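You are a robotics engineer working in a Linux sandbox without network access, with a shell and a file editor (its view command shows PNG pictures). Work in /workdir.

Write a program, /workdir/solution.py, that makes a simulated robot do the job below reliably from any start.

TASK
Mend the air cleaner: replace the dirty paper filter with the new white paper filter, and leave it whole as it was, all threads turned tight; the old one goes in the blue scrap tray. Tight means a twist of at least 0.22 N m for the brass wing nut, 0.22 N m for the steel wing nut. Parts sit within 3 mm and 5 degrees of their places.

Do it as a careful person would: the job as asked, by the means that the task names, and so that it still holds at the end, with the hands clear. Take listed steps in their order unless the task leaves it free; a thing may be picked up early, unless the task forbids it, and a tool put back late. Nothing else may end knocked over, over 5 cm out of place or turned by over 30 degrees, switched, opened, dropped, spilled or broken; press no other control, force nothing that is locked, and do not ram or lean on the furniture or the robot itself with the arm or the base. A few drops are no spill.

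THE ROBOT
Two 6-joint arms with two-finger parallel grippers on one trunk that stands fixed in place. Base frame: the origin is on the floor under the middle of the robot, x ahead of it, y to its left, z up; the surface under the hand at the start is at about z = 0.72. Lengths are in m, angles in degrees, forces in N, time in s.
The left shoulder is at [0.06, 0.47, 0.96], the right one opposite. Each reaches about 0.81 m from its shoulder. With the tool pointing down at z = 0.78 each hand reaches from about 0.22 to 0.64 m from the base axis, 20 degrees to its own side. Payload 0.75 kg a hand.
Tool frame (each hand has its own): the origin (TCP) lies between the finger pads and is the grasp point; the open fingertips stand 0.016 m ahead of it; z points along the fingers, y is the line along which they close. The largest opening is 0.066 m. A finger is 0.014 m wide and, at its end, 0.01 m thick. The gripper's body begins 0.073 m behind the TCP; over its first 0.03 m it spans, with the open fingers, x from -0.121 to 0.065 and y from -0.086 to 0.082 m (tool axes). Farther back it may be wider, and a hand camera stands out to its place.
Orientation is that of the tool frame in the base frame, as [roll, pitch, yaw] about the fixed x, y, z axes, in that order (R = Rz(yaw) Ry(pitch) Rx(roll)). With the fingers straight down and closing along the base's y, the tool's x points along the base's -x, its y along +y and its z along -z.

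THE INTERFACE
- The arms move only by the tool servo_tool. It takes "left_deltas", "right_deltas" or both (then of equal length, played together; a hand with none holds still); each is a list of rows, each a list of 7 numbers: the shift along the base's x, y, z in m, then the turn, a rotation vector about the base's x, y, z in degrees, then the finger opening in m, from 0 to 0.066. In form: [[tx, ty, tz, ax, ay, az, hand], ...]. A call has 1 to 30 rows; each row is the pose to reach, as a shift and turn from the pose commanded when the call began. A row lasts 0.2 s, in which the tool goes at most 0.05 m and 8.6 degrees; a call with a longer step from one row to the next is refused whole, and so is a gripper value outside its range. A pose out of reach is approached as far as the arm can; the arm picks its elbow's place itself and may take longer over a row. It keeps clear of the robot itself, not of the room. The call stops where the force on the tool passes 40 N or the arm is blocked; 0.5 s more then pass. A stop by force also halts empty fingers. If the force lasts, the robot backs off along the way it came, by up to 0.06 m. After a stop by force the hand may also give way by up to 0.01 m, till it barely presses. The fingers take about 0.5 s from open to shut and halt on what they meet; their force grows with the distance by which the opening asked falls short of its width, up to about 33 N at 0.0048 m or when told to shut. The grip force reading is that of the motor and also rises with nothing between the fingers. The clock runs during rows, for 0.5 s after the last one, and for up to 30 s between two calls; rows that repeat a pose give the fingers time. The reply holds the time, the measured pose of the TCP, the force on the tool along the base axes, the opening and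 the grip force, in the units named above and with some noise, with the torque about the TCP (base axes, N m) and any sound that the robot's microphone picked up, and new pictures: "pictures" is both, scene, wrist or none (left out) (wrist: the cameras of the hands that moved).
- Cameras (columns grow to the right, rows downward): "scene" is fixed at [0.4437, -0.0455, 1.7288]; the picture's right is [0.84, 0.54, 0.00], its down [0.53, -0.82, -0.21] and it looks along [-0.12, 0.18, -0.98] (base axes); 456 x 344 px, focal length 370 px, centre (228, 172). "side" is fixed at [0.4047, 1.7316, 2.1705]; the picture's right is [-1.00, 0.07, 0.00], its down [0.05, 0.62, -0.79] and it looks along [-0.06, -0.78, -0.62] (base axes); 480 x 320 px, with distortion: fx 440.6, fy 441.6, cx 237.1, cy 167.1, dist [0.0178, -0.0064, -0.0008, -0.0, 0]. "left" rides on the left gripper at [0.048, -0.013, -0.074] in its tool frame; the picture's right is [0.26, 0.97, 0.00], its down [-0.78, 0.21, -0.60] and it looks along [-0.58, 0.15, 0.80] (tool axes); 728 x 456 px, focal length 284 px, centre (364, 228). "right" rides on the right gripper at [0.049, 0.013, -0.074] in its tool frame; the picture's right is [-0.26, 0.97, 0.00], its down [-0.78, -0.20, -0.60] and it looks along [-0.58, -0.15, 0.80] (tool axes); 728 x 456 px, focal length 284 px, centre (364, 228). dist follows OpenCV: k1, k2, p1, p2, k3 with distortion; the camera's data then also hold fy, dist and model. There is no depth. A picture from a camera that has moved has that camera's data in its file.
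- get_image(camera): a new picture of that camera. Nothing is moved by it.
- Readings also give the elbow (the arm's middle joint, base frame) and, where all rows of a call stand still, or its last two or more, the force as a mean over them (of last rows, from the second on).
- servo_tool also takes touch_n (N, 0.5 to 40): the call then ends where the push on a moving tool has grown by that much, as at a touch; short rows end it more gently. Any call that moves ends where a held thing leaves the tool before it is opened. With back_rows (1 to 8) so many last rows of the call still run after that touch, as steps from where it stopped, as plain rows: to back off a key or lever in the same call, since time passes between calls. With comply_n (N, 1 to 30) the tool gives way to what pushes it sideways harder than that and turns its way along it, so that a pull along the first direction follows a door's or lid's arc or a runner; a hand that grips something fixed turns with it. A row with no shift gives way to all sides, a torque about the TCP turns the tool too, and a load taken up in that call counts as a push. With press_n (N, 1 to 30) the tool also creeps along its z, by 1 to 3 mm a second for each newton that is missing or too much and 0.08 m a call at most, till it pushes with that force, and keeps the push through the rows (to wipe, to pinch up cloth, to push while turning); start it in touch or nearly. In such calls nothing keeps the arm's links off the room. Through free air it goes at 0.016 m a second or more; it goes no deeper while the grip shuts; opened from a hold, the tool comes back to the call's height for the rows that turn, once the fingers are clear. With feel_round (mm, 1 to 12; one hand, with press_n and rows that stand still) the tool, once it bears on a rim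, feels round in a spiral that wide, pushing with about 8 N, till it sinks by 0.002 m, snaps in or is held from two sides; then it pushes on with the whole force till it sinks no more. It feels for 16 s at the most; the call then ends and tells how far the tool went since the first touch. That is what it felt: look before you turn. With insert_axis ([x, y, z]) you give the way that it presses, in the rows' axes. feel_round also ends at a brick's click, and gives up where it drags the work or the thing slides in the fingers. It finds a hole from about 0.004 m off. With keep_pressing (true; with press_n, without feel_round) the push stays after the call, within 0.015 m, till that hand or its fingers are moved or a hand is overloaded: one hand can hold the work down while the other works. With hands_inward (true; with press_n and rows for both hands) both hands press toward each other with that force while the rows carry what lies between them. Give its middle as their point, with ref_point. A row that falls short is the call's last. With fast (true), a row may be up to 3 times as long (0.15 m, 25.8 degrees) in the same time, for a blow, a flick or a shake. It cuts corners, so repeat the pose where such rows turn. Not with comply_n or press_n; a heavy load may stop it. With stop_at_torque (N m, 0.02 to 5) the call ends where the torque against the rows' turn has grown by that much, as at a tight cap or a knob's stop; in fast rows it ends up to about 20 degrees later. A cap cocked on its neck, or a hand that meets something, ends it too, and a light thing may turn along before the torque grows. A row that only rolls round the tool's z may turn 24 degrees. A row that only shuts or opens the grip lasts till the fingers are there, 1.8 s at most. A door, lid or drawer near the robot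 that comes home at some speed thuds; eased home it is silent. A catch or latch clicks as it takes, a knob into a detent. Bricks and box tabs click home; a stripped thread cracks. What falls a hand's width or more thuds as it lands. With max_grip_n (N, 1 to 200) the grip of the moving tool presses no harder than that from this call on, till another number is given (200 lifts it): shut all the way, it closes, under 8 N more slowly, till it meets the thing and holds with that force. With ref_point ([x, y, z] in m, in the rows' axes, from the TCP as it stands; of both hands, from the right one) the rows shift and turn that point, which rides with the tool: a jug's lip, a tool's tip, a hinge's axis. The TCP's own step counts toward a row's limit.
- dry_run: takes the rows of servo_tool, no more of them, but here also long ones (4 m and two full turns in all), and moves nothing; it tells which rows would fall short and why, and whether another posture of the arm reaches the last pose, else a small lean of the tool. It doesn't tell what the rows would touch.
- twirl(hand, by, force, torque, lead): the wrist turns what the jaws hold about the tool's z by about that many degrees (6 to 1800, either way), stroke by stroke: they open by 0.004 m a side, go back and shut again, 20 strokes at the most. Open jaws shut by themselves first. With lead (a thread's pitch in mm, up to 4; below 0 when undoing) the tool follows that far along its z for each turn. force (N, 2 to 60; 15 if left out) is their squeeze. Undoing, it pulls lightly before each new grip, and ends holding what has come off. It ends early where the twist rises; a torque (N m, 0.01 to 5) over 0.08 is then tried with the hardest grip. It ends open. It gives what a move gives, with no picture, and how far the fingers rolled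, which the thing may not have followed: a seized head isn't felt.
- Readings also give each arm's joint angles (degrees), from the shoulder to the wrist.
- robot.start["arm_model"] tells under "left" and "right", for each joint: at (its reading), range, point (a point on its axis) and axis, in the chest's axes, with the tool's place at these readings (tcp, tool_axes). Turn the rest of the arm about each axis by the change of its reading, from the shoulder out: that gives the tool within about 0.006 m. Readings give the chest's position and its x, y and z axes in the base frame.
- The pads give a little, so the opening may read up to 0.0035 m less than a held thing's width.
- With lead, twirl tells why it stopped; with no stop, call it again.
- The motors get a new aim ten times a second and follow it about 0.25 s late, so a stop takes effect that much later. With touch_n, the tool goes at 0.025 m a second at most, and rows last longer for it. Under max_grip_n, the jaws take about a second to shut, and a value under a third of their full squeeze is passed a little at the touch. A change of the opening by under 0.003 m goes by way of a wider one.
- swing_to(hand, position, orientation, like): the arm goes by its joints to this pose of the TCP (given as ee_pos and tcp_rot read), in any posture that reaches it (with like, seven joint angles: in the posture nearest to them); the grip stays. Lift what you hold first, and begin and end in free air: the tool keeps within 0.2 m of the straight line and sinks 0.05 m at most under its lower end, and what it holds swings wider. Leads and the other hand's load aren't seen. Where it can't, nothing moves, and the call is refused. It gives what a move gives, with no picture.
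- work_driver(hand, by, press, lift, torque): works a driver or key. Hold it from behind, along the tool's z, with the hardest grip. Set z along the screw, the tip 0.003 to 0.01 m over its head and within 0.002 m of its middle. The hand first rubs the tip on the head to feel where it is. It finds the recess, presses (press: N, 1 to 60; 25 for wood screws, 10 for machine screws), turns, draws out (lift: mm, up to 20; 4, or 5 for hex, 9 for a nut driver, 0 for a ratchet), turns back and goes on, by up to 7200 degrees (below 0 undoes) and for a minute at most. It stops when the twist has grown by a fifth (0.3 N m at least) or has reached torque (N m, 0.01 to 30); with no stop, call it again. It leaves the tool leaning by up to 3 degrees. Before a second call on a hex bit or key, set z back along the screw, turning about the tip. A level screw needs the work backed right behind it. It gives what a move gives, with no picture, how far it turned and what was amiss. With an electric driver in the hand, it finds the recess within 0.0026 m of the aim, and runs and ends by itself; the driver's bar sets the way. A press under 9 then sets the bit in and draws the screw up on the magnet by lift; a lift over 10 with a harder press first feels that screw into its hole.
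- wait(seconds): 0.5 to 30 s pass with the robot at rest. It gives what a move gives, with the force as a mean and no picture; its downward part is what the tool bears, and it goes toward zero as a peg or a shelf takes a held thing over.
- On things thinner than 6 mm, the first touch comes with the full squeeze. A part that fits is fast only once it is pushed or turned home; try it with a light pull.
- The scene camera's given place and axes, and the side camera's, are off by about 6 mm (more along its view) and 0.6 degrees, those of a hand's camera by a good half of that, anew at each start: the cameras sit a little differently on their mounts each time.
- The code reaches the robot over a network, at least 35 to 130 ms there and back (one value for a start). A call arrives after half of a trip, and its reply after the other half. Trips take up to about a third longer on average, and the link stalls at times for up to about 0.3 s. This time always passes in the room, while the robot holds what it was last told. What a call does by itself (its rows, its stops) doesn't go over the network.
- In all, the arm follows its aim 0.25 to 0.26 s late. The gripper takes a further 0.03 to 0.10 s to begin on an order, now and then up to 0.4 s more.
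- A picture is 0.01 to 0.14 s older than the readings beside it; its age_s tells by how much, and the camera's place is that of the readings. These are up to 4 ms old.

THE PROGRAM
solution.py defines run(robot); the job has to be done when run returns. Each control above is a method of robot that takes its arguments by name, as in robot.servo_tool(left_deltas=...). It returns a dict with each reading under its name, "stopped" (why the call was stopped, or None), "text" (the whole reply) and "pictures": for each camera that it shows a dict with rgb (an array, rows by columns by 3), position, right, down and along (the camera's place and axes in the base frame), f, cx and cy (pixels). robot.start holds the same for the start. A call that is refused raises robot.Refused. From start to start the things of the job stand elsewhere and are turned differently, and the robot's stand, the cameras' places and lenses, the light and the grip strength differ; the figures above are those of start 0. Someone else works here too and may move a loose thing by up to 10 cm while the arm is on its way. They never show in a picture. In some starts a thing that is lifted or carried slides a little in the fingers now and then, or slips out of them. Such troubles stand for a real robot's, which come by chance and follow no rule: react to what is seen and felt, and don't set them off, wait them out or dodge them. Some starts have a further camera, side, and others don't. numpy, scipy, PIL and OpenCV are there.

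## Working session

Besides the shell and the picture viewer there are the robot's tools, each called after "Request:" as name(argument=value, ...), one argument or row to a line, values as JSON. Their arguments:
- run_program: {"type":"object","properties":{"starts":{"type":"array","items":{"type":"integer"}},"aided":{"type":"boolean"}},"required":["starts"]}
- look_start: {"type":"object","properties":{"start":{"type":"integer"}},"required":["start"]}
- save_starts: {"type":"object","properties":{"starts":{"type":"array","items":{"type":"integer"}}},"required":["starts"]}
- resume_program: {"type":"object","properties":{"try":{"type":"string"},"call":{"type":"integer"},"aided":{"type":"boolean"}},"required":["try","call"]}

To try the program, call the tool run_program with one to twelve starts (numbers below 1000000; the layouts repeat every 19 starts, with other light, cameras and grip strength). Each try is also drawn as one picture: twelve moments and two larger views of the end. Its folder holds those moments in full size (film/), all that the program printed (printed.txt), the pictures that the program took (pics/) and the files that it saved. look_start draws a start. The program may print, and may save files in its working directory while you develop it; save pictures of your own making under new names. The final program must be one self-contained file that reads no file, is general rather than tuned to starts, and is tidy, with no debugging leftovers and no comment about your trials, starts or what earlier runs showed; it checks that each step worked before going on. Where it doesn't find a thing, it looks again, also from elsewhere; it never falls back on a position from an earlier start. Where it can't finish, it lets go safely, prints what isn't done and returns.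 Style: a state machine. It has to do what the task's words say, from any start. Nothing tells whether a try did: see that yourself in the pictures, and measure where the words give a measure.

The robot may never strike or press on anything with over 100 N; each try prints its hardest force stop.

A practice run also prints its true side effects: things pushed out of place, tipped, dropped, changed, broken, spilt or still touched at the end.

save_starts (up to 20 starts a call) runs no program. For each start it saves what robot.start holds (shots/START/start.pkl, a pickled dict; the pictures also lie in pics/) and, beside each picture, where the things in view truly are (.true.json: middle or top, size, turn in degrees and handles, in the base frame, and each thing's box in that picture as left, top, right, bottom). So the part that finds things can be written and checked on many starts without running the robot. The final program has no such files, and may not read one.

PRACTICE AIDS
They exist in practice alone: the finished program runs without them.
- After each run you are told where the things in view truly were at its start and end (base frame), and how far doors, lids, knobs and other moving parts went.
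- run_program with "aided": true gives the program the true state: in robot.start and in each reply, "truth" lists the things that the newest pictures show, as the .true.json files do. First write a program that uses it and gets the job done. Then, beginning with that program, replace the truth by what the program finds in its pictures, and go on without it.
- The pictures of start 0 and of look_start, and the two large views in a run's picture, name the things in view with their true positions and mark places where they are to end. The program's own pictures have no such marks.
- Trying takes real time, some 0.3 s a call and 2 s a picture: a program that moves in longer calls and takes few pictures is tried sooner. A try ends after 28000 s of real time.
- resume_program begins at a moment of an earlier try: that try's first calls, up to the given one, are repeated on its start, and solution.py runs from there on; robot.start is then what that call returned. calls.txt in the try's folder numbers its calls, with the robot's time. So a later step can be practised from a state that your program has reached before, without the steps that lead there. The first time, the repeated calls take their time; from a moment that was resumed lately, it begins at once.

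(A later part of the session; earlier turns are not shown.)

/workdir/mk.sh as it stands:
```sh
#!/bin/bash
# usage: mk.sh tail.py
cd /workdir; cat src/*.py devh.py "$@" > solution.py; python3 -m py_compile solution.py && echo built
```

```bash
cd /workdir; ./mk.sh t/dev.py; cat src/j_job.py
```

```text
built


# ---------------------------------------------------------------- the job

TIGHT_TWIST = 0.45  # N m beyond the wrist's own friction
MOST_TROUBLES = 6  # with any one part
NO_POINTS = np.zeros((0, 3))


class State(Enum):
    SURVEY = auto()
    CHOOSE = auto()
    GRASP = auto()
    UNSCREW = auto()
    LIFT_OFF = auto()
    SET_DOWN = auto()
    PICK_UP = auto()
    PUT_ON = auto()
    TIGHTEN = auto()
    CHECK = auto()
    RECOVER = auto()
    LEAVE = auto()
    END = auto()


class Job:
    """The state machine. Each state is a method that returns the next state or raises Trouble."""

    def __init__(self, robot):
        self.link = Link(robot)
        self.hands = [Hand(self.link, side) for side in ("left", "right")]
        self.cleaner, self.bench = Cleaner(), Bench()
        self.planner = Planner(self.hands, self.cleaner, self.bench)
        self.part = self.plan = self.first_scene = None
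        self.finished = set()  # the parts that are where they are to end
        self.troubles = Counter()
        self.surveyed = False
        self.state = self.failed = State.SURVEY

    @property
    def hand(self):
        return self.plan.hand

    @property
    def fitting(self):
        return OLD_FILTER in self.finished

    def step(self):
        try:
            self.state = getattr(self, self.state.name.lower())()
        except Exception as trouble:
            print(f"{self.state.name}: {trouble}")
            self.troubles[self.part] += 1
            self.surveyed = False
            if self.state is not State.RECOVER:
                self.failed = self.state
            self.state = State.LEAVE if self.troubles[self.part] > MOST_TROUBLES else State.RECOVER

    # ------------------------------------------------------------ looking round and choosing

    def survey(self):
        """Finds the cleaner, the tray and the loose parts whose places aren't known, and maps the bench."""
        for hand in self.hands:
            hand.rest()
        self.surveyed = True
        scene = View(self.link.call("get_image", camera="scene")["pictures"]["scene"])
        if self.first_scene is None:
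            rough = found(standing_fits(scene, self.cleaner.thing, Pose([0.45, 0, BENCH_Z]), 0.42, 0.003))
            if rough is None:
                raise Trouble("the cleaner is not to be seen")
            self.cleaner.pose = Pose(rough.pos, about_z(rough.yaw))
        lost = self.forget(self.part)
        views = []
        for hand in reversed(self.hands):
            self.use(hand)
            for ahead, aside in ((-0.03, 0.14), (0.06, 0.3)):
                point = self.cleaner.pose.pos + [ahead, aside * hand.outward, 0.3]
                hand.go(hand.chain.eased(grasp_pose(point, 0, 0)))
                if ahead < 0 and lost and self.cleaner.bears(hand, lost):
                    return State.CHOOSE
                views.append(self.inspect(hand) if ahead < 0 else hand.look())
        if self.first_scene is None:
            self.first_scene = scene
            scene.camera = scene.camera.shifted((self.cleaner.pose.pos - rough.pos) * [1, 1, 0])
        scene.camera = self.first_scene.camera
        if not self.fitting:
            self.bench.tray = self.sighting([scene] + views, TRAY) or self.bench.tray
            if self.bench.tray is None:
                raise Trouble("the tray is not to be seen")
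        for part in (NEW_FILTER, *TAKING_ORDER):
            if part not in (*self.cleaner.parts, *self.bench.standing, *self.finished):
                self.bench.standing[part] = self.search(part, scene, views)
        self.bench.draw([scene] + views, self.cleaner.pose)
        return State.CHOOSE

    def forget(self, part):
        """Gives up what is known of an unfinished part's place. Returns the part if it may be on the stud."""
        if part is None or part in self.finished or self.bench.standing.pop(part, None):
            return None
        self.cleaner.parts.pop(part, None)
        return part

    def sighting(self, views, thing):
        """The pose in which a thing seems to stand anywhere on the bench, going by some pictures, or None."""
        middle = Pose([*self.cleaner.pose.pos[:2], BENCH_Z])
        pose = found(entry for view in views for entry in standing_fits(view, thing, middle, 0.45))
        return pose and Pose([*pose.pos[:2], BENCH_Z], about_z(pose.yaw))

    def search(self, part, scene, views):
        """Finds a loose part. It looks from close by wherever the bench has changed, wherever the part seems to be
        and round the cleaner, first with the nearer hand and then with the other."""
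        middle = self.cleaner.pose.pos
        points = self.bench.changes(self.first_scene, scene, middle)[:5]
        if pose := self.sighting(views + [scene], part):
            points.append(pose.pos)
        for rank in range(len(self.hands)):
            fits = (entry for point in points + [middle] for entry in self.look_over(point, rank, part))
            if pose := found(fits, 0.78 if part.is_round else 0.7, 0.86):
                return pose
        raise Trouble(f"the {part.name} is not to be seen")

    def look_over(self, point, rank, part):
        """Fits of a part round a point, as one of the hands sees it from above."""
        hand = sorted(self.hands, key=lambda hand: np.linalg.norm(point - hand.chain.shoulder))[rank]
        heading = hand.chain.azimuth(point)
        over = hand.chain.eased(grasp_pose([*point[:2], BENCH_Z] + about_z(heading) @ [-0.045, 0, 0.235], heading, 0))
        if hand.chain.reaches(over):
            self.use(hand)
            hand.go(over)
            for pose, support in loose_fits(hand.look(), part, point, 0.09):
                others = [self.cleaner.pose, *self.bench.standing.values()]
                if all(np.linalg.norm((pose.at(part.middle) - other.pos)[:2]) > part.radius for other in others):
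                    yield pose, support

    def choose(self):
        """Picks the next part, the hand for it and its way."""
        on = self.cleaner.parts
        if not self.surveyed:
            return State.SURVEY
        if self.fitting:
            self.part = next((part for part in FITTING_ORDER if part not in self.finished), None)
        else:
            self.part = next((part for part in TAKING_ORDER if part in on), OLD_FILTER)
        if self.part is None:
            return State.LEAVE
        needs_hand = self.part.is_round == (self.failed is State.CHECK)  # to be seated anew, or to be tightened
        if self.fitting and self.part in on and self.cleaner.seats(self.part) and not needs_hand:
            return State.CHECK
        for kept_free in (self.kept_free(), NO_POINTS):
            if plan := self.plan_for(self.part, kept_free) or self.plan_round_about(self.part, kept_free):
                self.plan = plan
                return State.GRASP if self.part in on else State.PICK_UP
        raise Trouble(f"no hand can take the {self.part.name} to its next place")

    @property
    def tray_spots(self):
        return self.bench.tray.at(grid([0, -0.012, 0.012], [0, -0.012, 0.012], [0.004]))

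    def plan_for(self, part, kept_free):
        """The direct way for a part, if there is one."""
        if part is NEW_FILTER or self.fitting:
            return self.planner.to_cleaner(part)
        if part is OLD_FILTER:
            return self.planner.to_bench(part, self.tray_spots)
        return self.planner.to_bench(part, self.bench.spots(part, self.cleaner.pose, kept_free))

    def plan_round_about(self, part, kept_free):
        """A way to a spot from which the other hand, or the same in another posture, can take a part on."""
        takers = list(self.planner.at_cleaner(part))
        if part is OLD_FILTER:
            takers = [(hand, lean) for hand in self.hands for lean in (20, 30, 0)
                      if self.planner.at_bench(hand, lean, part, self.tray_spots)]
        return self.planner.to_takers(part, self.bench.spots(part, self.cleaner.pose, kept_free), takers)

    def kept_free(self):
        """Points that will be needed for the parts that have the least choice of places."""
        points = NO_POINTS
        for part in (OLD_FILTER, NEW_FILTER, BRASS_NUT):
            plan = part not in self.finished and part is not self.part and self.plan_for(part, points)
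            for stop in (plan.take, plan.leave) if plan else ():
                spot = self.cleaner.pose.pos + UP * part.seat if stop.spot is None else stop.spot
                tool = grasp_pose(spot + UP * part.pad, stop.heading, plan.lean)
                points = np.vstack([points, tool.at(hand_outline(part.opening)), spot + circle(part.radius + 0.02, 0, 16)[0]])
        return points

    def use(self, hand):
        for other in self.hands:
            if other is not hand:
                other.rest()

    def inspect(self, hand):
        """Looks at the cleaner, and farther round its place if it isn't there."""
        view = self.cleaner.inspect(hand)
        if view is None:
            if pose := found(standing_fits(hand.look(), self.cleaner.thing, self.cleaner.pose, 0.13, 0.008)):
                self.cleaner.pose = pose
                view = self.cleaner.inspect(hand)
        if view is None:
            raise Trouble("the cleaner is not where it was")
        return view

    def see_on_cleaner(self):
        self.inspect(self.hand)
        part, pose = self.part, self.cleaner.parts[self.part]
        if part.pitch:
            pose = Pose(UP * np.clip(pose.pos[2] - 0.001, part.seat, part.seat + part.travel), about_z(pose.yaw))
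        return self.cleaner.pose @ pose

    def see_on_bench(self):
        pose = found(fits_near(self.hand.look(), self.part, self.bench.standing[self.part]))
        if pose is None:
            raise Trouble(f"the {self.part.name} is not where it was")
        self.bench.standing[self.part] = pose
        return pose

    # ------------------------------------------------------------ taking hold

    def take_hold(self, pose, see):
        """Closes in on a part, looking again on the way down, and grips it."""
        hand, part = self.hand, self.part
        self.use(hand)
        hand.opening = part.opening
        way, above = self.way_off(pose), part.height - part.pad + 0.014 if part.is_round else 0.012
        if self.plan.take.slanting:
            above += 0.015
        first = max(0.07, BENCH_Z + STUD_TOP + 0.03 - pose.at(UP * part.pad)[2]) if part in self.cleaner.parts else 0.09
        for gap in [first, above + 0.02] + [above] * 4:
            goal = hand.chain.eased(self.grasp_at(pose).shifted(way * gap), 0.595)
            (hand.go if gap == first else hand.move)(goal)
            before, pose = pose, see()
            if np.linalg.norm(pose.pos - before.pos) > 0.025:
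                raise Trouble(f"the {part.name} has been moved")
            if gap == above and np.linalg.norm(pose.pos - before.pos) < 0.004:
                break
        else:
            raise Trouble(f"the {part.name} is seen at a new place each time")
        point = pose.at(UP * part.pad)
        hand.trim(PAD, point + way * ((hand.pose.at(PAD) - point) @ way), 0.001)
        hand.slide(Pose(point - hand.pose.rot @ PAD, hand.pose.rot), 0.008)
        if (hand.pose.at(PAD) - point) @ way > 0.005:
            raise Trouble(f"the fingers do not get down beside the {part.name}")
        hand.trim(PAD, point, 0.0006, 0.002 if part.is_round else 0.0011)
        hand.grip(0, part.squeeze)
        self.correct_grip()
        hand.part, hand.hold = part, hand.pose.inverse() @ pose
        hand.hold.pos[1] = 0
        hand.relax()

    def correct_grip(self):
        """Takes a nut anew, higher or lower, where the fingers have closed on what is under it or over it."""
        hand, part = self.hand, self.part
        for _ in range(0 if part.is_round else 3):
            if hand.grips(part):
                break
            target = hand.pose.at(PAD) + UP * np.copysign(0.0025, hand.read("width") - part.width)
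            hand.grip(part.opening)
            hand.trim(PAD, target, 0.0008, 0.001)
            hand.grip(0, part.squeeze)
        if not hand.grips(part):
            raise Trouble(f"the fingers did not close on the {part.name} as they should")

    def grasp_at(self, pose):
        heading = self.plan.take.heading
        spin = wrap(pose.yaw - heading, 180) if self.part.pitch and self.part in self.cleaner.parts else 0
        return grasp_pose(pose.at(UP * self.part.pad), heading, self.plan.lean, spin, pose.axis if pose.tilted else UP)

    def way_off(self, pose):
        """The direction from which the hand comes to a part."""
        return -self.grasp_at(pose).axis if self.plan.take.slanting else UP

    def carry_on(self):
        self.hand.see_hold(self.hand.look())
        return State.PUT_ON if self.plan.leave.spot is None else State.SET_DOWN

    def grasp(self):
        """Grips the uppermost part on the cleaner."""
        self.take_hold(self.cleaner.place_of(self.part), self.see_on_cleaner)
        del self.cleaner.parts[self.part]
        if self.part.is_round:
            return State.LIFT_OFF
        return State.TIGHTEN if self.fitting and self.failed is not State.CHECK else State.UNSCREW

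    def pick_up(self):
        hand, part = self.hand, self.part
        self.take_hold(self.bench.standing[part], self.see_on_bench)
        way = unit(self.way_off(self.bench.standing.pop(part)) + 0.2 * UP)
        hand.move(hand.pose.shifted(way * 0.03 / way[2]), step=0.01)
        return self.carry_on()

    def let_go(self):
        """Opens the fingers and draws them off upward. Returns where the part was left."""
        hand = self.hand
        pose, hand.part = hand.part and hand.held, None
        hand.relax()
        hand.grip(self.part.opening)
        hand.move(hand.raised(hand.pose, min(hand.pose.pos[2] + 0.035, 1.0)), step=0.008)
        return pose

    # ------------------------------------------------------------ nuts

    def regrip(self, roll, rise):
        """Takes the nut, which has risen so far from its seat, anew half a turn further back. The hand is kept
        on its axis, and takes it the deeper the more room there is under it."""
        hand, nut = self.hand, self.part
        height = self.cleaner.pose.pos[2] + nut.seat + nut.pad + 0.7 * np.clip(rise, 0, nut.travel)
        middle = hand.chain.forward(hand.command - hand.lag.mean(0)).pos
        shift = 0.3 * (hand.pose.pos - middle) * [1, 1, 0]
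        shift[2] = np.clip(0.5 * (height - hand.pose.at(PAD)[2]), -0.0015, 0.0015)
        rows = [(1.04 * roll * share, 0, nut.opening) for share in np.linspace(0, 1, 10)]
        hand.spin(rows + [(roll, 1, nut.opening)] * 2 + [(roll, 1, 0)], shift, max_grip_n=nut.squeeze)
        self.correct_grip()

    def turn_to(self, roll, pace, torque):
        """Turns the held nut till the last joint is at an angle. Returns whether a stop on torque ended that."""
        change = roll - self.hand.command[ROLL]
        shares = np.linspace(0, 1, int(abs(change) / pace) + 2)[1:]
        return self.hand.spin([(change * share, 0, 0) for share in shares], stop_at_torque=torque)

    def unscrew(self):
        """Turns a nut off its thread, slowly at first and wherever it runs stiffly."""
        hand, nut = self.hand, self.part
        rises = np.arange(min(self.height - nut.seat, nut.travel), nut.travel + 1.6 * nut.pitch, nut.pitch / 2)
        for stroke, rise in enumerate(rises):
            if stroke:
                self.regrip(180, rise)
            end = 0 if rise == rises[-1] else -90
            if (stroke < 2 or self.turn_to(end, 22, 0.25)) and self.turn_to(end, 8, 0.8):
                raise Trouble(f"the {nut.name} jams")
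        hand.hold = hand.pose.inverse() @ self.cleaner.pose @ Pose(UP * (nut.seat + nut.travel))
        hand.hold.pos[:2] = 0
        return State.LIFT_OFF

    def tighten(self):
        """Runs the held nut down its thread and turns it tight."""
        hand, nut = self.hand, self.part
        rise, friction = min(self.height - nut.seat, nut.travel), []
        for _ in range(int(2 * nut.travel / nut.pitch) + 8):
            stopped = self.turn_to(90, 9, 0.1)
            idle = float(np.clip(np.median(friction or [0.1]), 0.03, 0.2))
            if (stopped or hand.twist > idle + 0.12) and self.creep(idle):
                break
            friction.append(hand.twist)
            if hand.command[ROLL] > 70:
                rise -= nut.pitch / 2
                self.regrip(-180, rise)
        else:
            raise Trouble(f"the {nut.name} does not come tight")
        hand.grip(nut.opening)
        self.let_go()
        return State.CHECK

    def creep(self, idle):
        """Turns on in small steps till the twist is high enough. Returns False if the nut still runs freely."""
        hand, free = self.hand, 0
        while free < 3 and hand.command[ROLL] < 165:
            missing = idle + TIGHT_TWIST - hand.twist
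            if missing < 0:
                return True
            free = free + 1 if hand.twist < idle + 0.05 else 0
            hand.spin([(min(0.8 + 7 * missing, 3.5), 0, 0)] * 2)
        return False

    # ------------------------------------------------------------ along the stud

    def on_axis(self, height, offset=(0, 0)):
        """The point for the held part's origin at a height on the cleaner."""
        filter_on = self.part is SLEEVE and (self.cleaner.parts.get(OLD_FILTER) or self.cleaner.parts.get(NEW_FILTER))
        middle = filter_on.pos[:2] if filter_on else np.zeros(2)
        return self.cleaner.pose.at([*(middle + offset), height])

    @property
    def height(self):
        """How high the held part's origin is on the cleaner."""
        return self.hand.held.pos[2] - self.cleaner.pose.pos[2]

    def slide_to(self, height, step=0.007):
        return self.hand.slide(self.hand.carrying(self.on_axis(height), self.hand.pose.rot), step)

    def pass_gate(self, gate):
        """Takes the held part up or down through a gate, feeling round it if need be. Returns whether it got through."""
        hand, way = self.hand, np.sign(gate.beyond)
        round_about = 1.3 * gate.play * circle(1.0, 0, 6)[0][[0, 2, 4, 1, 3, 5], :2]
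        for offset in np.vstack([np.zeros((3, 2)), round_about]):
            hand.move(hand.carrying(self.on_axis(gate.height - way * 0.0045, offset), hand.pose.rot), step=0.005)
            self.cleaner.inspect(hand, 0.006)
            point = hand.hold.at(UP * gate.mouth)
            hand.trim(point, self.on_axis(gate.height + gate.mouth, offset), min(0.0005, 0.35 * gate.play))
            hand.dip(point, gate.height + gate.beyond - self.height)
            if way * (self.height - gate.height - gate.through) > 0:
                return True
        return False

    def lift_off(self):
        """Lifts the held part off the stud."""
        hand, part = self.hand, self.part
        if self.plan.take.slanting:
            hand.move(hand.carrying(self.on_axis(self.height + 0.012), hand.pose.rot), step=0.002, learn=False)
        self.cleaner.inspect(hand, 0.006)
        caught = part is SLEEVE and self.height < SLEEVE_EXIT.height + 0.002 and not self.pass_gate(SLEEVE_EXIT)
        if caught or not self.slide_to(STUD_TOP + 0.012):
            raise Trouble(f"the {part.name} does not come off")
        return self.carry_on()

    def put_on(self):
        """Takes the held part down the stud to its seat, or a nut to the start of its thread."""
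        hand, part, plan = self.hand, self.part, self.plan
        rot = grasp_pose(np.zeros(3), plan.leave.heading, plan.lean).rot
        if part.is_round:
            aside = unit(rot[:, 1] * [1, 1, 0]) * 0.11
            aside *= np.sign(aside @ (hand.chain.shoulder - self.cleaner.pose.pos))
            hand.go(hand.chain.eased(hand.carrying(self.on_axis(STUD_TOP + 0.025) + aside, rot)))
            self.inspect(hand)
        hand.go(hand.chain.eased(hand.carrying(self.on_axis(STUD_TOP + 0.025), rot), 0.595))
        if part.is_round:
            self.cleaner.inspect(hand, 0.008)
        else:
            self.inspect(hand)
        hand.move(hand.carrying(self.on_axis(STUD_TOP + 0.01), rot), step=0.01)
        rest = part.seat + part.travel
        for gate in part.gates:
            for height in (0.155, 0.125, gate.height + 0.008):
                if gate.height + 0.007 < height < min(self.height - 0.003, STUD_TOP):
                    if not self.slide_to(height):
                        raise Trouble(f"the {part.name} meets something on the cleaner")
                    self.cleaner.inspect(hand, 0.008)
            if not self.pass_gate(gate) and self.height > rest + 0.006:
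                raise Trouble(f"the {part.name} does not pass along the stud")
        if part is not SLEEVE and (self.height < rest + 0.012 or self.slide_to(rest + 0.01)):
            self.slide_to(rest - 0.007, 0.004)
        if self.height > rest + (0.0045 if part.pitch else 0.006):
            raise Trouble(f"the {part.name} does not go down to its seat")
        if part.pitch:
            hand.relax()
            return State.TIGHTEN
        self.let_go()
        return State.CHECK

    def check(self):
        """Sees that the part just fitted sits where it belongs. A round part's height shows best from the side."""
        hand, foot = next(hand for hand in self.hands if not hand.resting), self.cleaner.pose.pos
        if self.part.is_round:
            heading = hand.chain.azimuth(foot) + (0, 30, -30)[self.troubles[self.part] % 3]
            hand.go(hand.chain.eased(grasp_pose(foot + about_z(heading) @ [-0.09, 0, 0.22], heading, 0)))
        if not (self.cleaner.bears(hand, self.part) and self.cleaner.seats(self.part)):
            raise Trouble(f"the {self.part.name} is not on its seat")
        self.finished.add(self.part)
        return State.CHOOSE

    # ------------------------------------------------------------ on the bench

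    def set_down(self):
        """Stands the held part on its spot, the dirty filter in the tray."""
        hand, part, spot = self.hand, self.part, self.plan.leave.spot
        scrap = part is OLD_FILTER and np.linalg.norm(spot - self.bench.tray.pos) < 0.025
        rot = grasp_pose(np.zeros(3), self.plan.leave.heading, self.plan.lean).rot
        hand.go(hand.carrying(spot + UP * 0.055, rot))
        view = hand.look()
        hand.see_hold(view)
        if scrap:
            tray = find_tray(view.behind(part.shape, hand.held), self.bench.tray, 0.03)
            if tray is None:
                raise Trouble("the tray is not where it was")
            spot = spot + (tray.pos - self.bench.tray.pos) * [1, 1, 0]
        hand.move(hand.carrying(spot + UP * 0.04, rot))
        if not hand.slide(hand.carrying(spot + UP * 0.012, rot), 0.01):
            raise Trouble(f"something is in the way of the {part.name}")
        if hand.slide(hand.carrying(spot - UP * 0.02, rot), 0.003):
            raise Trouble(f"nothing bears the {part.name}")
        self.bench.standing[part] = Pose(self.let_go().pos)
        if abs(self.plan.lean) > STEEP:
            return State.SURVEY
        pose = self.see_on_bench()
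        if scrap:
            if hand.look().behind(part.shape, pose).share(pose.at(circle(0.036, 0.002)[0]), NO_SHIFT, blue)[0] < 0.7:
                raise Trouble(f"the {part.name} is not in the tray")
            self.finished.add(part)
        return State.CHOOSE

    # ------------------------------------------------------------ trouble and the end

    def recover(self):
        """Gets the hand out of trouble. A part that it still holds is tried again or put down; else all is looked
        at anew."""
        hand = self.plan and self.hand
        if hand and hand.has_part:
            on_stud = np.linalg.norm((hand.held.pos - self.cleaner.pose.pos)[:2]) < 0.015 and self.height < STUD_TOP
            if self.failed is State.PUT_ON and (not on_stud or self.slide_to(STUD_TOP + 0.012)):
                return State.PUT_ON if self.troubles[self.part] % 2 else self.find_other_spot()
            if not on_stud:
                return self.find_other_spot()
            if self.part.is_round:
                self.slide_to(self.part.seat - 0.007)
        if hand and not hand.resting:
            self.let_go()
        return State.SURVEY

    def find_other_spot(self):
        if self.plan.leave.spot is not None:
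            self.bench.shun(self.plan.leave.spot)
        for kept_free in (self.kept_free(), NO_POINTS):
            spots = self.bench.spots(self.part, self.cleaner.pose, kept_free)
            if leave := self.planner.at_bench(self.hand, self.plan.lean, self.part, spots):
                self.plan.leave = leave
                return State.SET_DOWN
        raise Trouble(f"there is no room for the {self.part.name}")

    def leave(self):
        """Puts down whatever is still held, takes the hands away and tells what isn't done."""
        for hand in self.hands:
            with suppress(Exception):
                if not (hand.has_part and hand.slide(hand.pose.shifted(UP * (BENCH_Z - 0.02 - hand.held.pos[2])), 0.008)):
                    hand.part = None
                    hand.grip(WIDE)
                    hand.rest()
        missing = [part.name for part in (OLD_FILTER, *FITTING_ORDER) if part not in self.finished]
        print("not done: " + ", ".join(missing) if missing else "the air cleaner is mended")
        return State.END


def run(robot):
    job = Job(robot)
    while job.state is not State.END:
        job.step()
```

```bash
cd /workdir; cat src/a_base.py src/f_arm.py src/g_eye.py
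```

```text
import copy
from collections import Counter
from contextlib import suppress
from dataclasses import dataclass
from enum import Enum, auto
from functools import cache
from itertools import islice

import cv2
import numpy as np
from scipy.spatial.transform import Rotation

UP = np.array([0.0, 0.0, 1.0])


# ---------------------------------------------------------------- geometry

def turn(vector):
    """Rotation matrix of a rotation vector in radians."""
    return cv2.Rodrigues(np.asarray(vector, float))[0]


def turn_vector(matrix):
    return Rotation.from_matrix(matrix).as_rotvec()


def about_z(degrees):
    return turn(UP * np.radians(degrees))


def about_y(degrees):
    return turn([0, np.radians(degrees), 0])


def unit(v):
    return v / np.maximum(np.linalg.norm(v, axis=-1, keepdims=True), 1e-12)


def wrap(angle, period=360.0):
    return (angle + period / 2) % period - period / 2


def bearing(v):
    return float(np.degrees(np.arctan2(v[1], v[0])))


def angle_between(a, b):
    return float(np.degrees(np.arccos(np.clip(unit(a) @ unit(b), -1, 1))))


def tilt_onto(a, b):
    """The smallest rotation that takes direction a to direction b."""
    return turn(unit(np.cross(a, b)) * np.radians(angle_between(a, b)))


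def in_batches(function, rows, size):
    return np.concatenate([function(batch) for batch in np.array_split(rows, len(rows) // size + 1)])


class Pose:
    def __init__(self, pos=(0, 0, 0), rot=None):
        self.pos = np.array(pos, float)
        self.rot = np.eye(3) if rot is None else np.array(rot, float)

    def __matmul__(self, other):
        return Pose(self.at(other.pos), self.rot @ other.rot)

    def at(self, points):
        return np.asarray(points, float) @ self.rot.T + self.pos

    def inverse(self):
        return Pose(-self.pos @ self.rot, self.rot.T)

    def shifted(self, step):
        return Pose(self.pos + step, self.rot)

    def turned(self, rot, pivot):
        return Pose(pivot + rot @ (self.pos - pivot), rot @ self.rot)

    @property
    def axis(self):
        return self.rot[:, 2]

    @property
    def tilted(self):
        return angle_between(self.axis, UP) > 7

    @property
    def yaw(self):
        return bearing(self.rot[:, 0])


# ---------------------------------------------------------------- arms

WAIST, SHOULDER, ELBOW, FOREARM, WRIST, ROLL = range(6)
WIDE = 0.066
FINGERS_DOWN = np.diag([-1.0, 1.0, -1.0])
STRETCH = 0.59  # the farthest that a wrist is taken from its shoulder in free moves
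USUAL_LAG = np.array([[-0.17, -2.2, -0.9, -0.13, -0.33, -0.25], [0.14, -0.1, 0.0, 0.13, 0.22, 0.22]])
LAG_SPREAD = np.array([0.4, 1.3, 0.8, 0.5, 0.6, 0.5])


class Trouble(Exception):
    """A step did not do what it should."""


class Link:
    """The robot, with its newest readings."""

    def __init__(self, robot):
        self.robot = robot
        self.readings = dict(robot.start)

    def call(self, name, **arguments):
        try:
            reply = getattr(self.robot, name)(**arguments)
        except self.robot.Refused as refusal:
            raise Trouble(f"the robot refused {name}: {refusal}") from refusal
        self.readings.update(reply)
        return reply


class Chain:
    """An arm's six joints. Angles are in degrees, and a rising roll turns a nut tight."""

    def __init__(self, start, side):
        model = start["arm_model"][side]
        points = np.array([*model["point"], model["tcp"]]) + start["chest position"]
        self.shoulder = points[1]
        self.upper, self.fore, self.hand = np.linalg.norm(points[[3, 5, 7]] - points[[1, 3, 5]], axis=1)
        crank = model["at"][3] - angle_between(points[3] - points[1], points[5] - points[3])
        self.low, self.high = np.array(model["range"])[[0, 1, 3, 4, 5, 6]].T + [0, crank, -crank, 0, 0, 0]

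    def forward(self, angles):
        upper = about_z(angles[WAIST]) @ about_y(angles[SHOULDER])
        fore = upper @ about_y(angles[ELBOW])
        hand = fore @ about_z(angles[FOREARM]) @ about_y(angles[WRIST]) @ about_z(angles[ROLL])
        return Pose(self.shoulder + (self.upper * upper + self.fore * fore + self.hand * hand)[:, 2], hand)

    def inverse(self, pose):
        wrist = self.wrist(pose)
        elbow = np.arccos(np.clip((wrist @ wrist - self.upper ** 2 - self.fore ** 2) / (2 * self.upper * self.fore),
                                  -1, 1))
        shoulder = angle_between(wrist, UP) - bearing([self.upper + self.fore * np.cos(elbow),
                                                       self.fore * np.sin(elbow)])
        hand = (about_z(bearing(wrist)) @ about_y(shoulder + np.degrees(elbow))).T @ pose.rot
        return np.array([bearing(wrist), shoulder, np.degrees(elbow), bearing(hand[:, 2]),
                         angle_between(hand[:, 2], UP), bearing([-hand[2, 0], hand[2, 1]])])

    def wrist(self, pose):
        return pose.pos - self.hand * pose.axis - self.shoulder

    def azimuth(self, point):
        return bearing(point - self.shoulder)

    def reaches(self, pose, stretch=STRETCH, spare=4):
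        if not 0.2 < np.linalg.norm(self.wrist(pose)) <= stretch:
            return False
        angles = self.inverse(pose)
        return bool(np.all((angles > self.low + spare) & (angles < self.high - spare)))

    def eased(self, pose, stretch=STRETCH):
        """The pose, leant just enough to bring the wrist within reach."""
        hinge = np.radians(unit(np.cross(pose.axis, pose.pos - self.shoulder)))
        for lean in np.arange(0, 60, 0.5):
            leant = Pose(pose.pos, turn(hinge * lean) @ pose.rot)
            if np.linalg.norm(self.wrist(leant)) <= stretch:
                return leant
        return pose


class Arm:
    """One arm. Each joint trails its command by an amount that depends on the way it is going: `lag` holds that
    for both ways and is learnt from the readings. `sag` is the hand's tilt that the readings don't show.
    After a call that ended early the arm is `adrift`: its command is known only roughly."""

    def __init__(self, link, side):
        self.link, self.side = link, side
        self.chain = Chain(link.robot.start, side)
        self.lag = USUAL_LAG.copy()
        self.way = np.ones(6, int)
        self.sag = np.zeros(3)
        self.command = self.meant = self.angles
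        self.opening = WIDE
        self.adrift = True

    def read(self, name):
        return self.link.readings[f"{self.side}_{name}"]

    @property
    def angles(self):
        rot = Rotation.from_euler("xyz", self.read("tcp_rot"), degrees=True).as_matrix()
        return self.chain.inverse(Pose(self.read("ee_pos"), rot))

    @property
    def pose(self):
        return self.pose_at(self.angles)

    @property
    def twist(self):
        """The torque with which the hand turns clockwise."""
        return float(-self.pose.axis @ self.read("moment"))

    def sagged(self, pose, share=1.0):
        return Pose(pose.pos, turn(about_z(self.chain.azimuth(pose.pos)) @ self.sag * share) @ pose.rot)

    def pose_at(self, angles):
        return self.sagged(self.chain.forward(angles))

    def level(self, seen_up):
        """Learns the sag from the direction in which an upright thing seems to stand."""
        self.sag = self.sag + about_z(-self.chain.azimuth(self.pose.pos)) @ turn_vector(tilt_onto(seen_up, UP))

    def send(self, rows, **options):
        """Plays rows. Returns whether a stop on torque ended them; any other early end is trouble."""
        reply = self.link.call("servo_tool", **{f"{self.side}_deltas": np.array(rows, float).tolist()},
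                               pictures="none", **options)
        if reply["stopped"] or "as far as the arm can" in reply["text"]:
            self.meant, self.adrift = self.angles, True
            if "torque grew" not in str(reply["stopped"]):
                self.command = self.meant
                raise Trouble(f"the {self.side} arm stopped: {reply['stopped'] or 'out of reach'}")
            self.command = np.r_[self.command[:ROLL], self.meant[ROLL]]
        return bool(reply["stopped"])

    def play(self, commands, hold=1):
        commands = list(commands) + [commands[-1]] * hold
        for batch in np.array_split(commands, (len(commands) + 20) // 21):
            first = self.chain.forward(self.command)
            aims = [self.chain.forward(command) for command in batch]
            self.send([[*(aim.pos - first.pos), *np.degrees(turn_vector(aim.rot @ first.rot.T)), self.opening]
                       for aim in aims])
            self.command = batch[-1]

    def follow(self, path, learn=True):
        """Takes the joints along a list of angles."""
        commands, asked = [self.command], np.zeros(6, bool)
        for angles in path:
            going = np.abs(angles - self.meant) > 0.02
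            self.way = np.where(going, angles > self.meant, self.way).astype(int)
            self.meant = np.where(going, angles, self.meant)
            asked |= going
            commands += self.rows_between(commands[-1], np.where(going, angles + self.lag[self.way, range(6)],
                                                                 commands[-1]))
        self.play(commands[1:])
        if learn:
            self.lag[self.way, range(6)] += 0.3 * asked * (not self.adrift) * np.clip(self.meant - self.angles, -1, 1)
            self.lag = np.sort(np.clip(self.lag, USUAL_LAG - LAG_SPREAD, USUAL_LAG + LAG_SPREAD), axis=0)
            self.meant = self.angles

    def rows_between(self, a, b):
        start, end = self.chain.forward(a), self.chain.forward(b)
        count = int(max(np.linalg.norm(end.pos - start.pos) / 0.047,
                        np.degrees(np.linalg.norm(turn_vector(end.rot @ start.rot.T))) / 8.3)) + 1
        return list(np.linspace(a, b, count + 1)[1:])

    def move(self, *goals, step=0.03, learn=True):
        """Takes the tool along straight lines through the goals."""
        path = [self.meant]
        for goal in goals:
            goal = self.chain.eased(self.sagged(goal, -1), 0.601)
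            start, first, last = self.chain.forward(path[-1]), path[-1], self.chain.inverse(goal)
            if not self.chain.reaches(goal, 0.602, 1.5):
                raise Trouble(f"the {self.side} arm cannot reach {np.round(goal.pos, 3)}")
            swing = turn_vector(tilt_onto(start.axis, goal.axis))
            count = int(max(np.linalg.norm(goal.pos - start.pos) / step,
                            np.degrees(np.linalg.norm(swing)) / 5, abs(last[ROLL] - first[ROLL]) / 6.5)) + 1
            for share in np.linspace(0, 1, count + 1)[1:]:
                angles = self.chain.inverse(Pose(start.pos + (goal.pos - start.pos) * share,
                                                 turn(swing * share) @ start.rot))
                angles[ROLL] = first[ROLL] + (last[ROLL] - first[ROLL]) * share
                path.append(angles)
        self.follow(path[1:], learn)

    def swing(self, goal):
        """Goes to a pose in free air, after which the command is known exactly."""
        self.link.call("swing_to", hand=self.side, position=goal.pos.tolist(), like=list(self.read("joint angles")),
                       orientation=Rotation.from_matrix(goal.rot).as_euler("xyz", degrees=True).tolist())
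        self.command, self.meant, self.adrift = self.chain.inverse(goal), self.angles, False

    def steps_to(self, point, target):
        """The turns of shoulder, forearm and wrist that bring a point of the tool onto a target close by,
        and how far each of them moves it."""
        angles = self.angles
        here = self.pose_at(angles).at(point)
        joints = np.eye(6)[[SHOULDER, FOREARM, WRIST]]
        motions = np.array([self.pose_at(angles + 0.1 * joint).at(point) - here for joint in joints]) / 0.1
        steps = np.linalg.solve(motions.T, target - here)
        return joints * steps[:, None], np.abs(steps) * np.linalg.norm(motions, axis=1)

    def trim(self, point, target, across, along=np.inf):
        """Brings a point of the tool onto a target; without `along`, onto the shoulder's arc through it."""
        for _ in range(10):
            steps, sizes = self.steps_to(point, target)
            wrong = sizes > [along, across, across]
            if not wrong.any():
                return
            self.meant = self.angles
            self.follow([self.meant + np.clip(wrong @ steps, -2, 2)])

    def dip(self, point, rise):
        """Raises or lowers a point of the tool a little by the shoulder alone, which cannot stray sideways."""
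        self.meant = self.angles
        step = self.steps_to(point, self.pose.at(point) + UP * rise)[0][0]
        self.follow([self.meant + step * share for share in (0.33, 0.67, 1)], learn=False)

    def slide(self, goal, step, push=8.0):
        """Goes straight to a pose above or below, step by step. Returns False if the tool meets something on the way.
        The push at which it gives up includes the joints' friction, which is higher on the way up."""
        start = self.pose_at(self.meant).pos
        way = unit(goal.pos - start)
        push += 7 * (way[2] > 0)
        for pos in np.linspace(start, goal.pos, int(np.linalg.norm(goal.pos - start) / step) + 2)[1:]:
            before = self.pose.pos
            self.move(Pose(pos, goal.rot), learn=False)
            force, slowed = -way[2] * self.read("contact_force")[2], (self.pose.pos - before) @ way < 0.5 * step
            if force > (push if slowed else push + 5) or (pos - self.pose.pos) @ way > 0.02:
                return False
        return True

    def relax(self):
        """Stops pushing, wherever the tool is."""
        self.meant = self.angles
        self.play(self.rows_between(self.command, self.meant + self.lag.mean(0)), hold=0)

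    def grip(self, opening, force=200.0):
        self.opening = opening
        self.send([[0, 0, 0, 0, 0, 0, opening]] * 2, max_grip_n=force)
        return self.read("width")

    def spin(self, rows, shift=np.zeros(3), **options):
        """Plays rows of (roll, share of the shift, opening). Returns whether a stop on torque ended them."""
        aim = self.chain.forward(self.command)
        roll, share, self.opening = rows[-1]
        if self.send([[*(shift * share), *(aim.axis * roll), opening] for roll, share, opening in rows], **options):
            return True
        self.command = self.chain.inverse(aim.shifted(shift * share)) + np.eye(6)[ROLL] * roll
        self.meant = self.angles
        return False


PAD = np.array([0, 0, 0.008])  # where the finger pads bear, in the tool's frame


def grasp_pose(point, heading, lean, spin=0.0, axis=UP):
    """The tool with its pads at a point of a part whose axis is given. For an upright part the camera looks toward
    the heading, and a positive lean brings the camera over the point."""
    rot = tilt_onto(UP, axis) @ about_z(heading) @ about_y(lean) @ about_z(spin) @ FINGERS_DOWN
    return Pose(point - rot @ PAD, rot)


@cache
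def hand_outline(opening, snug=False):
    """Points on the outside of a hand, in the tool's frame. Its body is a cross; unless the outline is to be snug,
    the corners are filled in."""
    fingers = [(x * side, (opening / 2 + out) * flank, z)
               for x, out, z in ((0.007, 0, 0.016), (0.007, 0.01, 0.016), (0.011, 0, -0.002), (0.015, 0.02, -0.02),
                                 (0.025, 0.004, -0.03), (0.025, 0.037, -0.032), (0.025, 0.06, -0.05))
               for side in (-1, 1) for flank in (-1, 1)]
    body = grid([-0.121, -0.1, -0.08, -0.06, -0.04, -0.02, 0, 0.02, 0.04, 0.065], np.linspace(-0.086, 0.086, 9), [-0.068])
    if snug:
        body = body[np.abs(body[:, :2]).min(1) < 0.045]
    return np.vstack([fingers, body, *(circle(0.055, z, 12)[0] for z in (-0.11, -0.16, -0.21))])


class Hand(Arm):
    """An arm with its camera, whose place on the hand is measured from where the fingers show,
    and with the part that it holds."""

    def __init__(self, link, side):
        super().__init__(link, side)
        self.outward = 1 if side == "left" else -1
        self.mount = self.pose.inverse() @ View(link.robot.start["pictures"][side]).camera
        self.calibrated = self.levelled = self.resting = False
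        self.part = self.hold = None

    def look(self):
        view = View(self.link.call("get_image", camera=self.side)["pictures"][self.side])
        view.camera = self.pose @ self.mount
        if not self.calibrated and self.part is None:
            fingers = find_fingers(view, self.pose, self.read("width"))
            if fingers is not None:
                self.mount, self.calibrated = fingers.inverse() @ view.camera, True
                view.camera = self.pose @ self.mount
        view.blind = finger_mask(view, self.pose, self.read("width"))
        return view

    @property
    def held(self):
        return self.pose @ self.hold

    def grips(self, part):
        return -0.004 < self.read("width") - part.width < 0.005

    @property
    def has_part(self):
        """Whether the fingers still hold their part; a nut that has slid down is held by its wings."""
        return self.part is not None and (self.grips(self.part) or self.part.pitch and 0.0018 < self.read("width") < 0.0042)

    def carrying(self, point, rot):
        """The tool's pose, turned nearly as given, in which the held part stands upright on a point."""
        rot = tilt_onto(rot @ self.hold.axis, UP) @ rot
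        return Pose(point - rot @ self.hold.pos, rot)

    def play(self, commands, hold=1):
        super().play(commands, hold)
        if self.part and self.opening == 0 and not self.has_part:
            raise Trouble(f"the {self.part.name} has slipped out of the fingers")

    def hold_fits(self, view):
        """Fits of the held part: first as it was held, then as it may have slid and swung between the pads.
        A swing has to fit clearly better to count."""
        part, pivot = self.part, UP * self.part.pad
        for across, swing in [(0.004, 0)] + [(0.012, swing) for swing in (0, -5, 5, -11, 11, -19, 19)]:
            guess = self.held.turned(turn(self.pose.rot[:, 1] * np.radians(swing)), self.pose.at(PAD))
            if not part.is_round:
                near = sight_shifts(view, guess.at(pivot), across / 2, across / 2, 0.002)
                guess = best_yaw(view, part.shape, guess, near)
            for pose, support in locate(view, part.shape, guess, pivot, across, 3 if part.is_round else 1.5):
                yield pose, support - 0.1 * bool(swing)

    def see_hold(self, view):
        """Measures how the part lies in the fingers."""
        pose, support = best_of(self.hold_fits(view), 0.84)
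        if not self.has_part or support < 0.45:
            raise Trouble(f"the {self.part.name} is not in the fingers as it should be")
        self.hold = self.pose.inverse() @ pose

    def raised(self, pose, height):
        return self.chain.eased(pose.shifted(UP * max(height - pose.pos[2], 0)))

    def go(self, goal):
        """Goes to a pose by way of a height at which the hand and its load clear everything. Between two postures
        that differ much it hangs the hand straight down, which keeps the wrist from flipping."""
        droop = max(-(hand_outline(WIDE) @ pose.rot[2]).min() for pose in (self.pose, goal))
        height = BENCH_Z + STUD_TOP + 0.025 + max(np.linalg.norm(self.hold.pos) if self.part else 0.03, droop)
        self.resting = False
        if self.adrift:
            self.move(self.raised(self.pose, height), learn=False)
            self.swing(self.chain.forward(self.command))
        swing = angle_between(self.pose.axis, goal.axis)
        if np.linalg.norm((goal.pos - self.pose.pos)[:2]) < 0.025 and swing < 45:
            return self.move(goal)
        way = [self.pose] if self.pose.pos[2] < height - 0.005 else []
        if swing > 60:
            way.append(grasp_pose((self.pose.pos + goal.pos) / 2, self.chain.azimuth(goal.pos), 0))
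        if goal.pos[2] < height - 0.005:
            way.append(goal)
        return self.move(*(self.raised(pose, height) for pose in way), goal)

    def rest(self):
        if not self.resting:
            if self.pose.pos[2] < 1.0:
                self.move(self.raised(self.pose, 1.02))
            self.swing(Pose([0.28, 0.55 * self.outward, 1.05], FINGERS_DOWN))
            self.resting = True
```

Request:
run_program(
  starts=[89,90,79,83,94,84,92,87],
  aided=true,
)

```text
start 89: the program ran to its end; ended at 1551 s after 868 calls; force stops 0; side effects: none; picture: runs/040_start89/film.png
truly, at the start (base frame, m): white paper filter middle [0.363, 0.135, 0.75], turned 26.0 degrees; air cleaner cover middle [0.428, -0.067, 0.837], turned -45.0 degrees; steel wing nut middle [0.428, -0.067, 0.897], turned -45.0 degrees; scrap top [0.566, -0.212, 0.724], turned -45.0 degrees; air cleaner base middle [0.428, -0.067, 0.81], turned -45.0 degrees; blue scrap tray middle [0.566, -0.212, 0.735], turned -45.0 degrees
truly, at the end (base frame, m): white paper filter middle [0.429, -0.065, 0.816], turned 18.0 degrees; air cleaner cover middle [0.43, -0.065, 0.837], turned -44.0 degrees; steel wing nut middle [0.429, -0.066, 0.897], turned -11.0 degrees; dirty paper filter middle [0.569, -0.21, 0.754], turned -21.0 degrees; scrap top [0.566, -0.212, 0.724], turned -45.0 degrees; combination pliers middle [0.249, 0.656, 0.719], turned -45.0 degrees; pliers jaw middle [0.238, 0.666, 0.72], turned to 0.0 degrees (shut 0.0, open 32.0); roll of black tape middle [0.332, 0.76, 0.723], turned -45.0 degrees
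truly, parts that move: pliers jaw turns from 0 (shut) to 32 (open) degrees: 0 at the start, 0 to 0 on the way, 0 at the end
258 LIFT_OFF: the foam sleeve does not come off
539 PICK_UP: the right arm stopped: out of reach
868 the air cleaner is mended

start 90: the program ran to its end; ended at 1323 s after 793 calls; force stops 0; side effects: none; picture: runs/040_start90/film.png
truly, at the start (base frame, m): white paper filter middle [0.472, 0.217, 0.75], turned -150.0 degrees; air cleaner cover middle [0.455, -0.05, 0.837], turned -90.0 degrees; steel wing nut middle [0.455, -0.05, 0.897], turned -90.0 degrees; scrap top [0.45, -0.25, 0.724], turned -90.0 degrees; air cleaner base middle [0.455, -0.05, 0.81], turned -90.0 degrees; blue scrap tray middle [0.45, -0.25, 0.735], turned -90.0 degrees
truly, at the end (base frame, m): white paper filter middle [0.458, -0.05, 0.816], turned -166.0 degrees; yellow foam sleeve middle [0.459, -0.05, 0.812], turned -86.0 degrees; brass wing nut middle [0.457, -0.05, 0.855], turned -2.0 degrees; air cleaner cover middle [0.458, -0.049, 0.837], turned -88.0 degrees; steel wing nut middle [0.457, -0.05, 0.897], turned -58.0 degrees; dirty paper filter middle [0.45, -0.247, 0.754], turned -106.0 degrees; scrap top [0.451, -0.25, 0.724], turned -90.0 degrees; microfibre cloth middle [0.491, -0.571, 0.723]
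624 CHECK: the cover is not on its seat
793 the air cleaner is mended

start 79: the program ran to its end; ended at 1208 s after 672 calls; force stops 0; side effects: none; picture: runs/040_start79/film.png
truly, at the start (base frame, m): white paper filter middle [0.433, 0.262, 0.75], turned -113.0 degrees; air cleaner cover middle [0.305, 0.1, 0.837], turned -90.0 degrees; steel wing nut middle [0.305, 0.1, 0.897], turned -90.0 degrees; scrap top [0.3, -0.1, 0.724], turned -90.0 degrees; blue scrap tray middle [0.3, -0.1, 0.735], turned -90.0 degrees; air cleaner base middle [0.305, 0.1, 0.81], turned -90.0 degrees
truly, at the end (base frame, m): white paper filter middle [0.306, 0.099, 0.816], turned -137.0 degrees; air cleaner cover middle [0.306, 0.098, 0.837], turned -87.0 degrees; steel wing nut middle [0.306, 0.099, 0.897], turned 84.0 degrees; dirty paper filter middle [0.3, -0.099, 0.754], turned -104.0 degrees; scrap top [0.3, -0.099, 0.724], turned -90.0 degrees; microfibre cloth middle [0.34, -0.421, 0.723]
672 the air cleaner is mended

start 83: the program ran to its end; ended at 1281 s after 727 calls; force stops 0; side effects: none; picture: runs/040_start83/film.png
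truly, at the start (base frame, m): white paper filter middle [0.375, 0.199, 0.75], turned 95.0 degrees; air cleaner cover middle [0.355, 0.05, 0.837], turned -90.0 degrees; steel wing nut middle [0.355, 0.05, 0.897], turned -90.0 degrees; scrap top [0.35, -0.15, 0.724], turned -90.0 degrees; blue scrap tray middle [0.35, -0.15, 0.735], turned -90.0 degrees; air cleaner base middle [0.355, 0.05, 0.81], turned -90.0 degrees; torch middle [0.595, -0.28, 0.742], turned -90.0 degrees
truly, at the end (base frame, m): white paper filter middle [0.355, 0.049, 0.816], turned 80.0 degrees; air cleaner cover middle [0.356, 0.049, 0.837], turned -90.0 degrees; steel wing nut middle [0.355, 0.05, 0.897], turned -119.0 degrees; dirty paper filter middle [0.35, -0.151, 0.754], turned -104.0 degrees; scrap top [0.35, -0.149, 0.724], turned -90.0 degrees; microfibre cloth middle [0.39, -0.471, 0.723]
727 the air cleaner is mended

start 94: the program ran to its end; ended at 1285 s after 750 calls; force stops 0; side effects: none; picture: runs/040_start94/film.png
truly, at the start (base frame, m): white paper filter middle [0.534, 0.111, 0.75], turned -100.0 degrees; air cleaner cover middle [0.405, -0.05, 0.837], turned -90.0 degrees; steel wing nut middle [0.405, -0.05, 0.897], turned -90.0 degrees; scrap top [0.4, -0.25, 0.724], turned -90.0 degrees; blue scrap tray middle [0.4, -0.25, 0.735], turned -90.0 degrees; air cleaner base middle [0.405, -0.05, 0.81], turned -90.0 degrees
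truly, at the end (base frame, m): white paper filter middle [0.408, -0.049, 0.816], turned -115.0 degrees; yellow foam sleeve middle [0.407, -0.049, 0.812], turned -83.0 degrees; brass wing nut middle [0.408, -0.05, 0.855], turned -15.0 degrees; air cleaner cover middle [0.408, -0.05, 0.837], turned -88.0 degrees; steel wing nut middle [0.408, -0.05, 0.897], turned 143.0 degrees; dirty paper filter middle [0.401, -0.249, 0.754], turned -105.0 degrees; scrap top [0.4, -0.25, 0.724], turned -90.0 degrees; microfibre cloth middle [0.441, -0.571, 0.723]
338 PICK_UP: the new filter is not where it was
750 the air cleaner is mended

start 84: the program ran to its end; ended at 1171 s after 673 calls; force stops 0; side effects: none; picture: runs/040_start84/film.png
truly, at the start (base frame, m): white paper filter middle [0.318, 0.277, 0.75], turned 82.0 degrees; air cleaner cover middle [0.305, 0.1, 0.837], turned -90.0 degrees; steel wing nut middle [0.305, 0.1, 0.897], turned -90.0 degrees; scrap top [0.3, -0.1, 0.724], turned -90.0 degrees; air cleaner base middle [0.305, 0.1, 0.81], turned -90.0 degrees; blue scrap tray middle [0.3, -0.1, 0.735], turned -90.0 degrees; torch middle [0.545, -0.23, 0.742], turned -90.0 degrees
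truly, at the end (base frame, m): white paper filter middle [0.305, 0.098, 0.816], turned 80.0 degrees; air cleaner cover middle [0.306, 0.098, 0.837], turned -86.0 degrees; steel wing nut middle [0.306, 0.099, 0.897], turned 81.0 degrees; dirty paper filter middle [0.298, -0.114, 0.754], turned -101.0 degrees; scrap top [0.3, -0.1, 0.724], turned -90.0 degrees; microfibre cloth middle [0.34, -0.421, 0.723]
673 the air cleaner is mended

start 92: the program ran to its end; ended at 1285 s after 772 calls; force stops 0; side effects: none; picture: runs/040_start92/film.png
truly, at the start (base frame, m): white paper filter middle [0.405, 0.198, 0.75], turned 107.0 degrees; air cleaner cover middle [0.355, 0.05, 0.837], turned -90.0 degrees; steel wing nut middle [0.355, 0.05, 0.897], turned -90.0 degrees; scrap top [0.35, -0.15, 0.724], turned -90.0 degrees; air cleaner base middle [0.355, 0.05, 0.81], turned -90.0 degrees; blue scrap tray middle [0.35, -0.15, 0.735], turned -90.0 degrees
truly, at the end (base frame, m): white paper filter middle [0.357, 0.048, 0.816], turned 94.0 degrees; air cleaner cover middle [0.358, 0.048, 0.837], turned -86.0 degrees; steel wing nut middle [0.357, 0.049, 0.897], turned 67.0 degrees; dirty paper filter middle [0.348, -0.149, 0.754], turned -104.0 degrees; scrap top [0.35, -0.15, 0.724], turned -90.0 degrees; microfibre cloth middle [0.391, -0.471, 0.723]
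376 PUT_ON: the new filter meets something on the cleaner
772 the air cleaner is mended

start 87: the program ran to its end; ended at 1903 s after 1060 calls; force stops 0; side effects: none; picture: runs/040_start87/film.png
truly, at the start (base frame, m): white paper filter middle [0.324, 0.256, 0.75], turned 7.0 degrees; air cleaner cover middle [0.355, 0.05, 0.837], turned -90.0 degrees; steel wing nut middle [0.355, 0.05, 0.897], turned -90.0 degrees; scrap top [0.35, -0.15, 0.724], turned -90.0 degrees; air cleaner base middle [0.355, 0.05, 0.81], turned -90.0 degrees; blue scrap tray middle [0.35, -0.15, 0.735], turned -90.0 degrees
truly, at the end (base frame, m): white paper filter middle [0.356, 0.049, 0.816], turned -1.0 degrees; air cleaner cover middle [0.355, 0.05, 0.837], turned -74.0 degrees; steel wing nut middle [0.356, 0.049, 0.897], turned -138.0 degrees; dirty paper filter middle [0.348, -0.149, 0.754], turned -104.0 degrees; scrap top [0.35, -0.15, 0.724], turned -90.0 degrees; microfibre cloth middle [0.39, -0.471, 0.723]
645 CHECK: the cover is not on its seat
748 PUT_ON: the cover meets something on the cleaner
835 PUT_ON: the cover meets something on the cleaner
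867 PUT_ON: the cover meets something on the cleaner
1060 the air cleaner is mended
```

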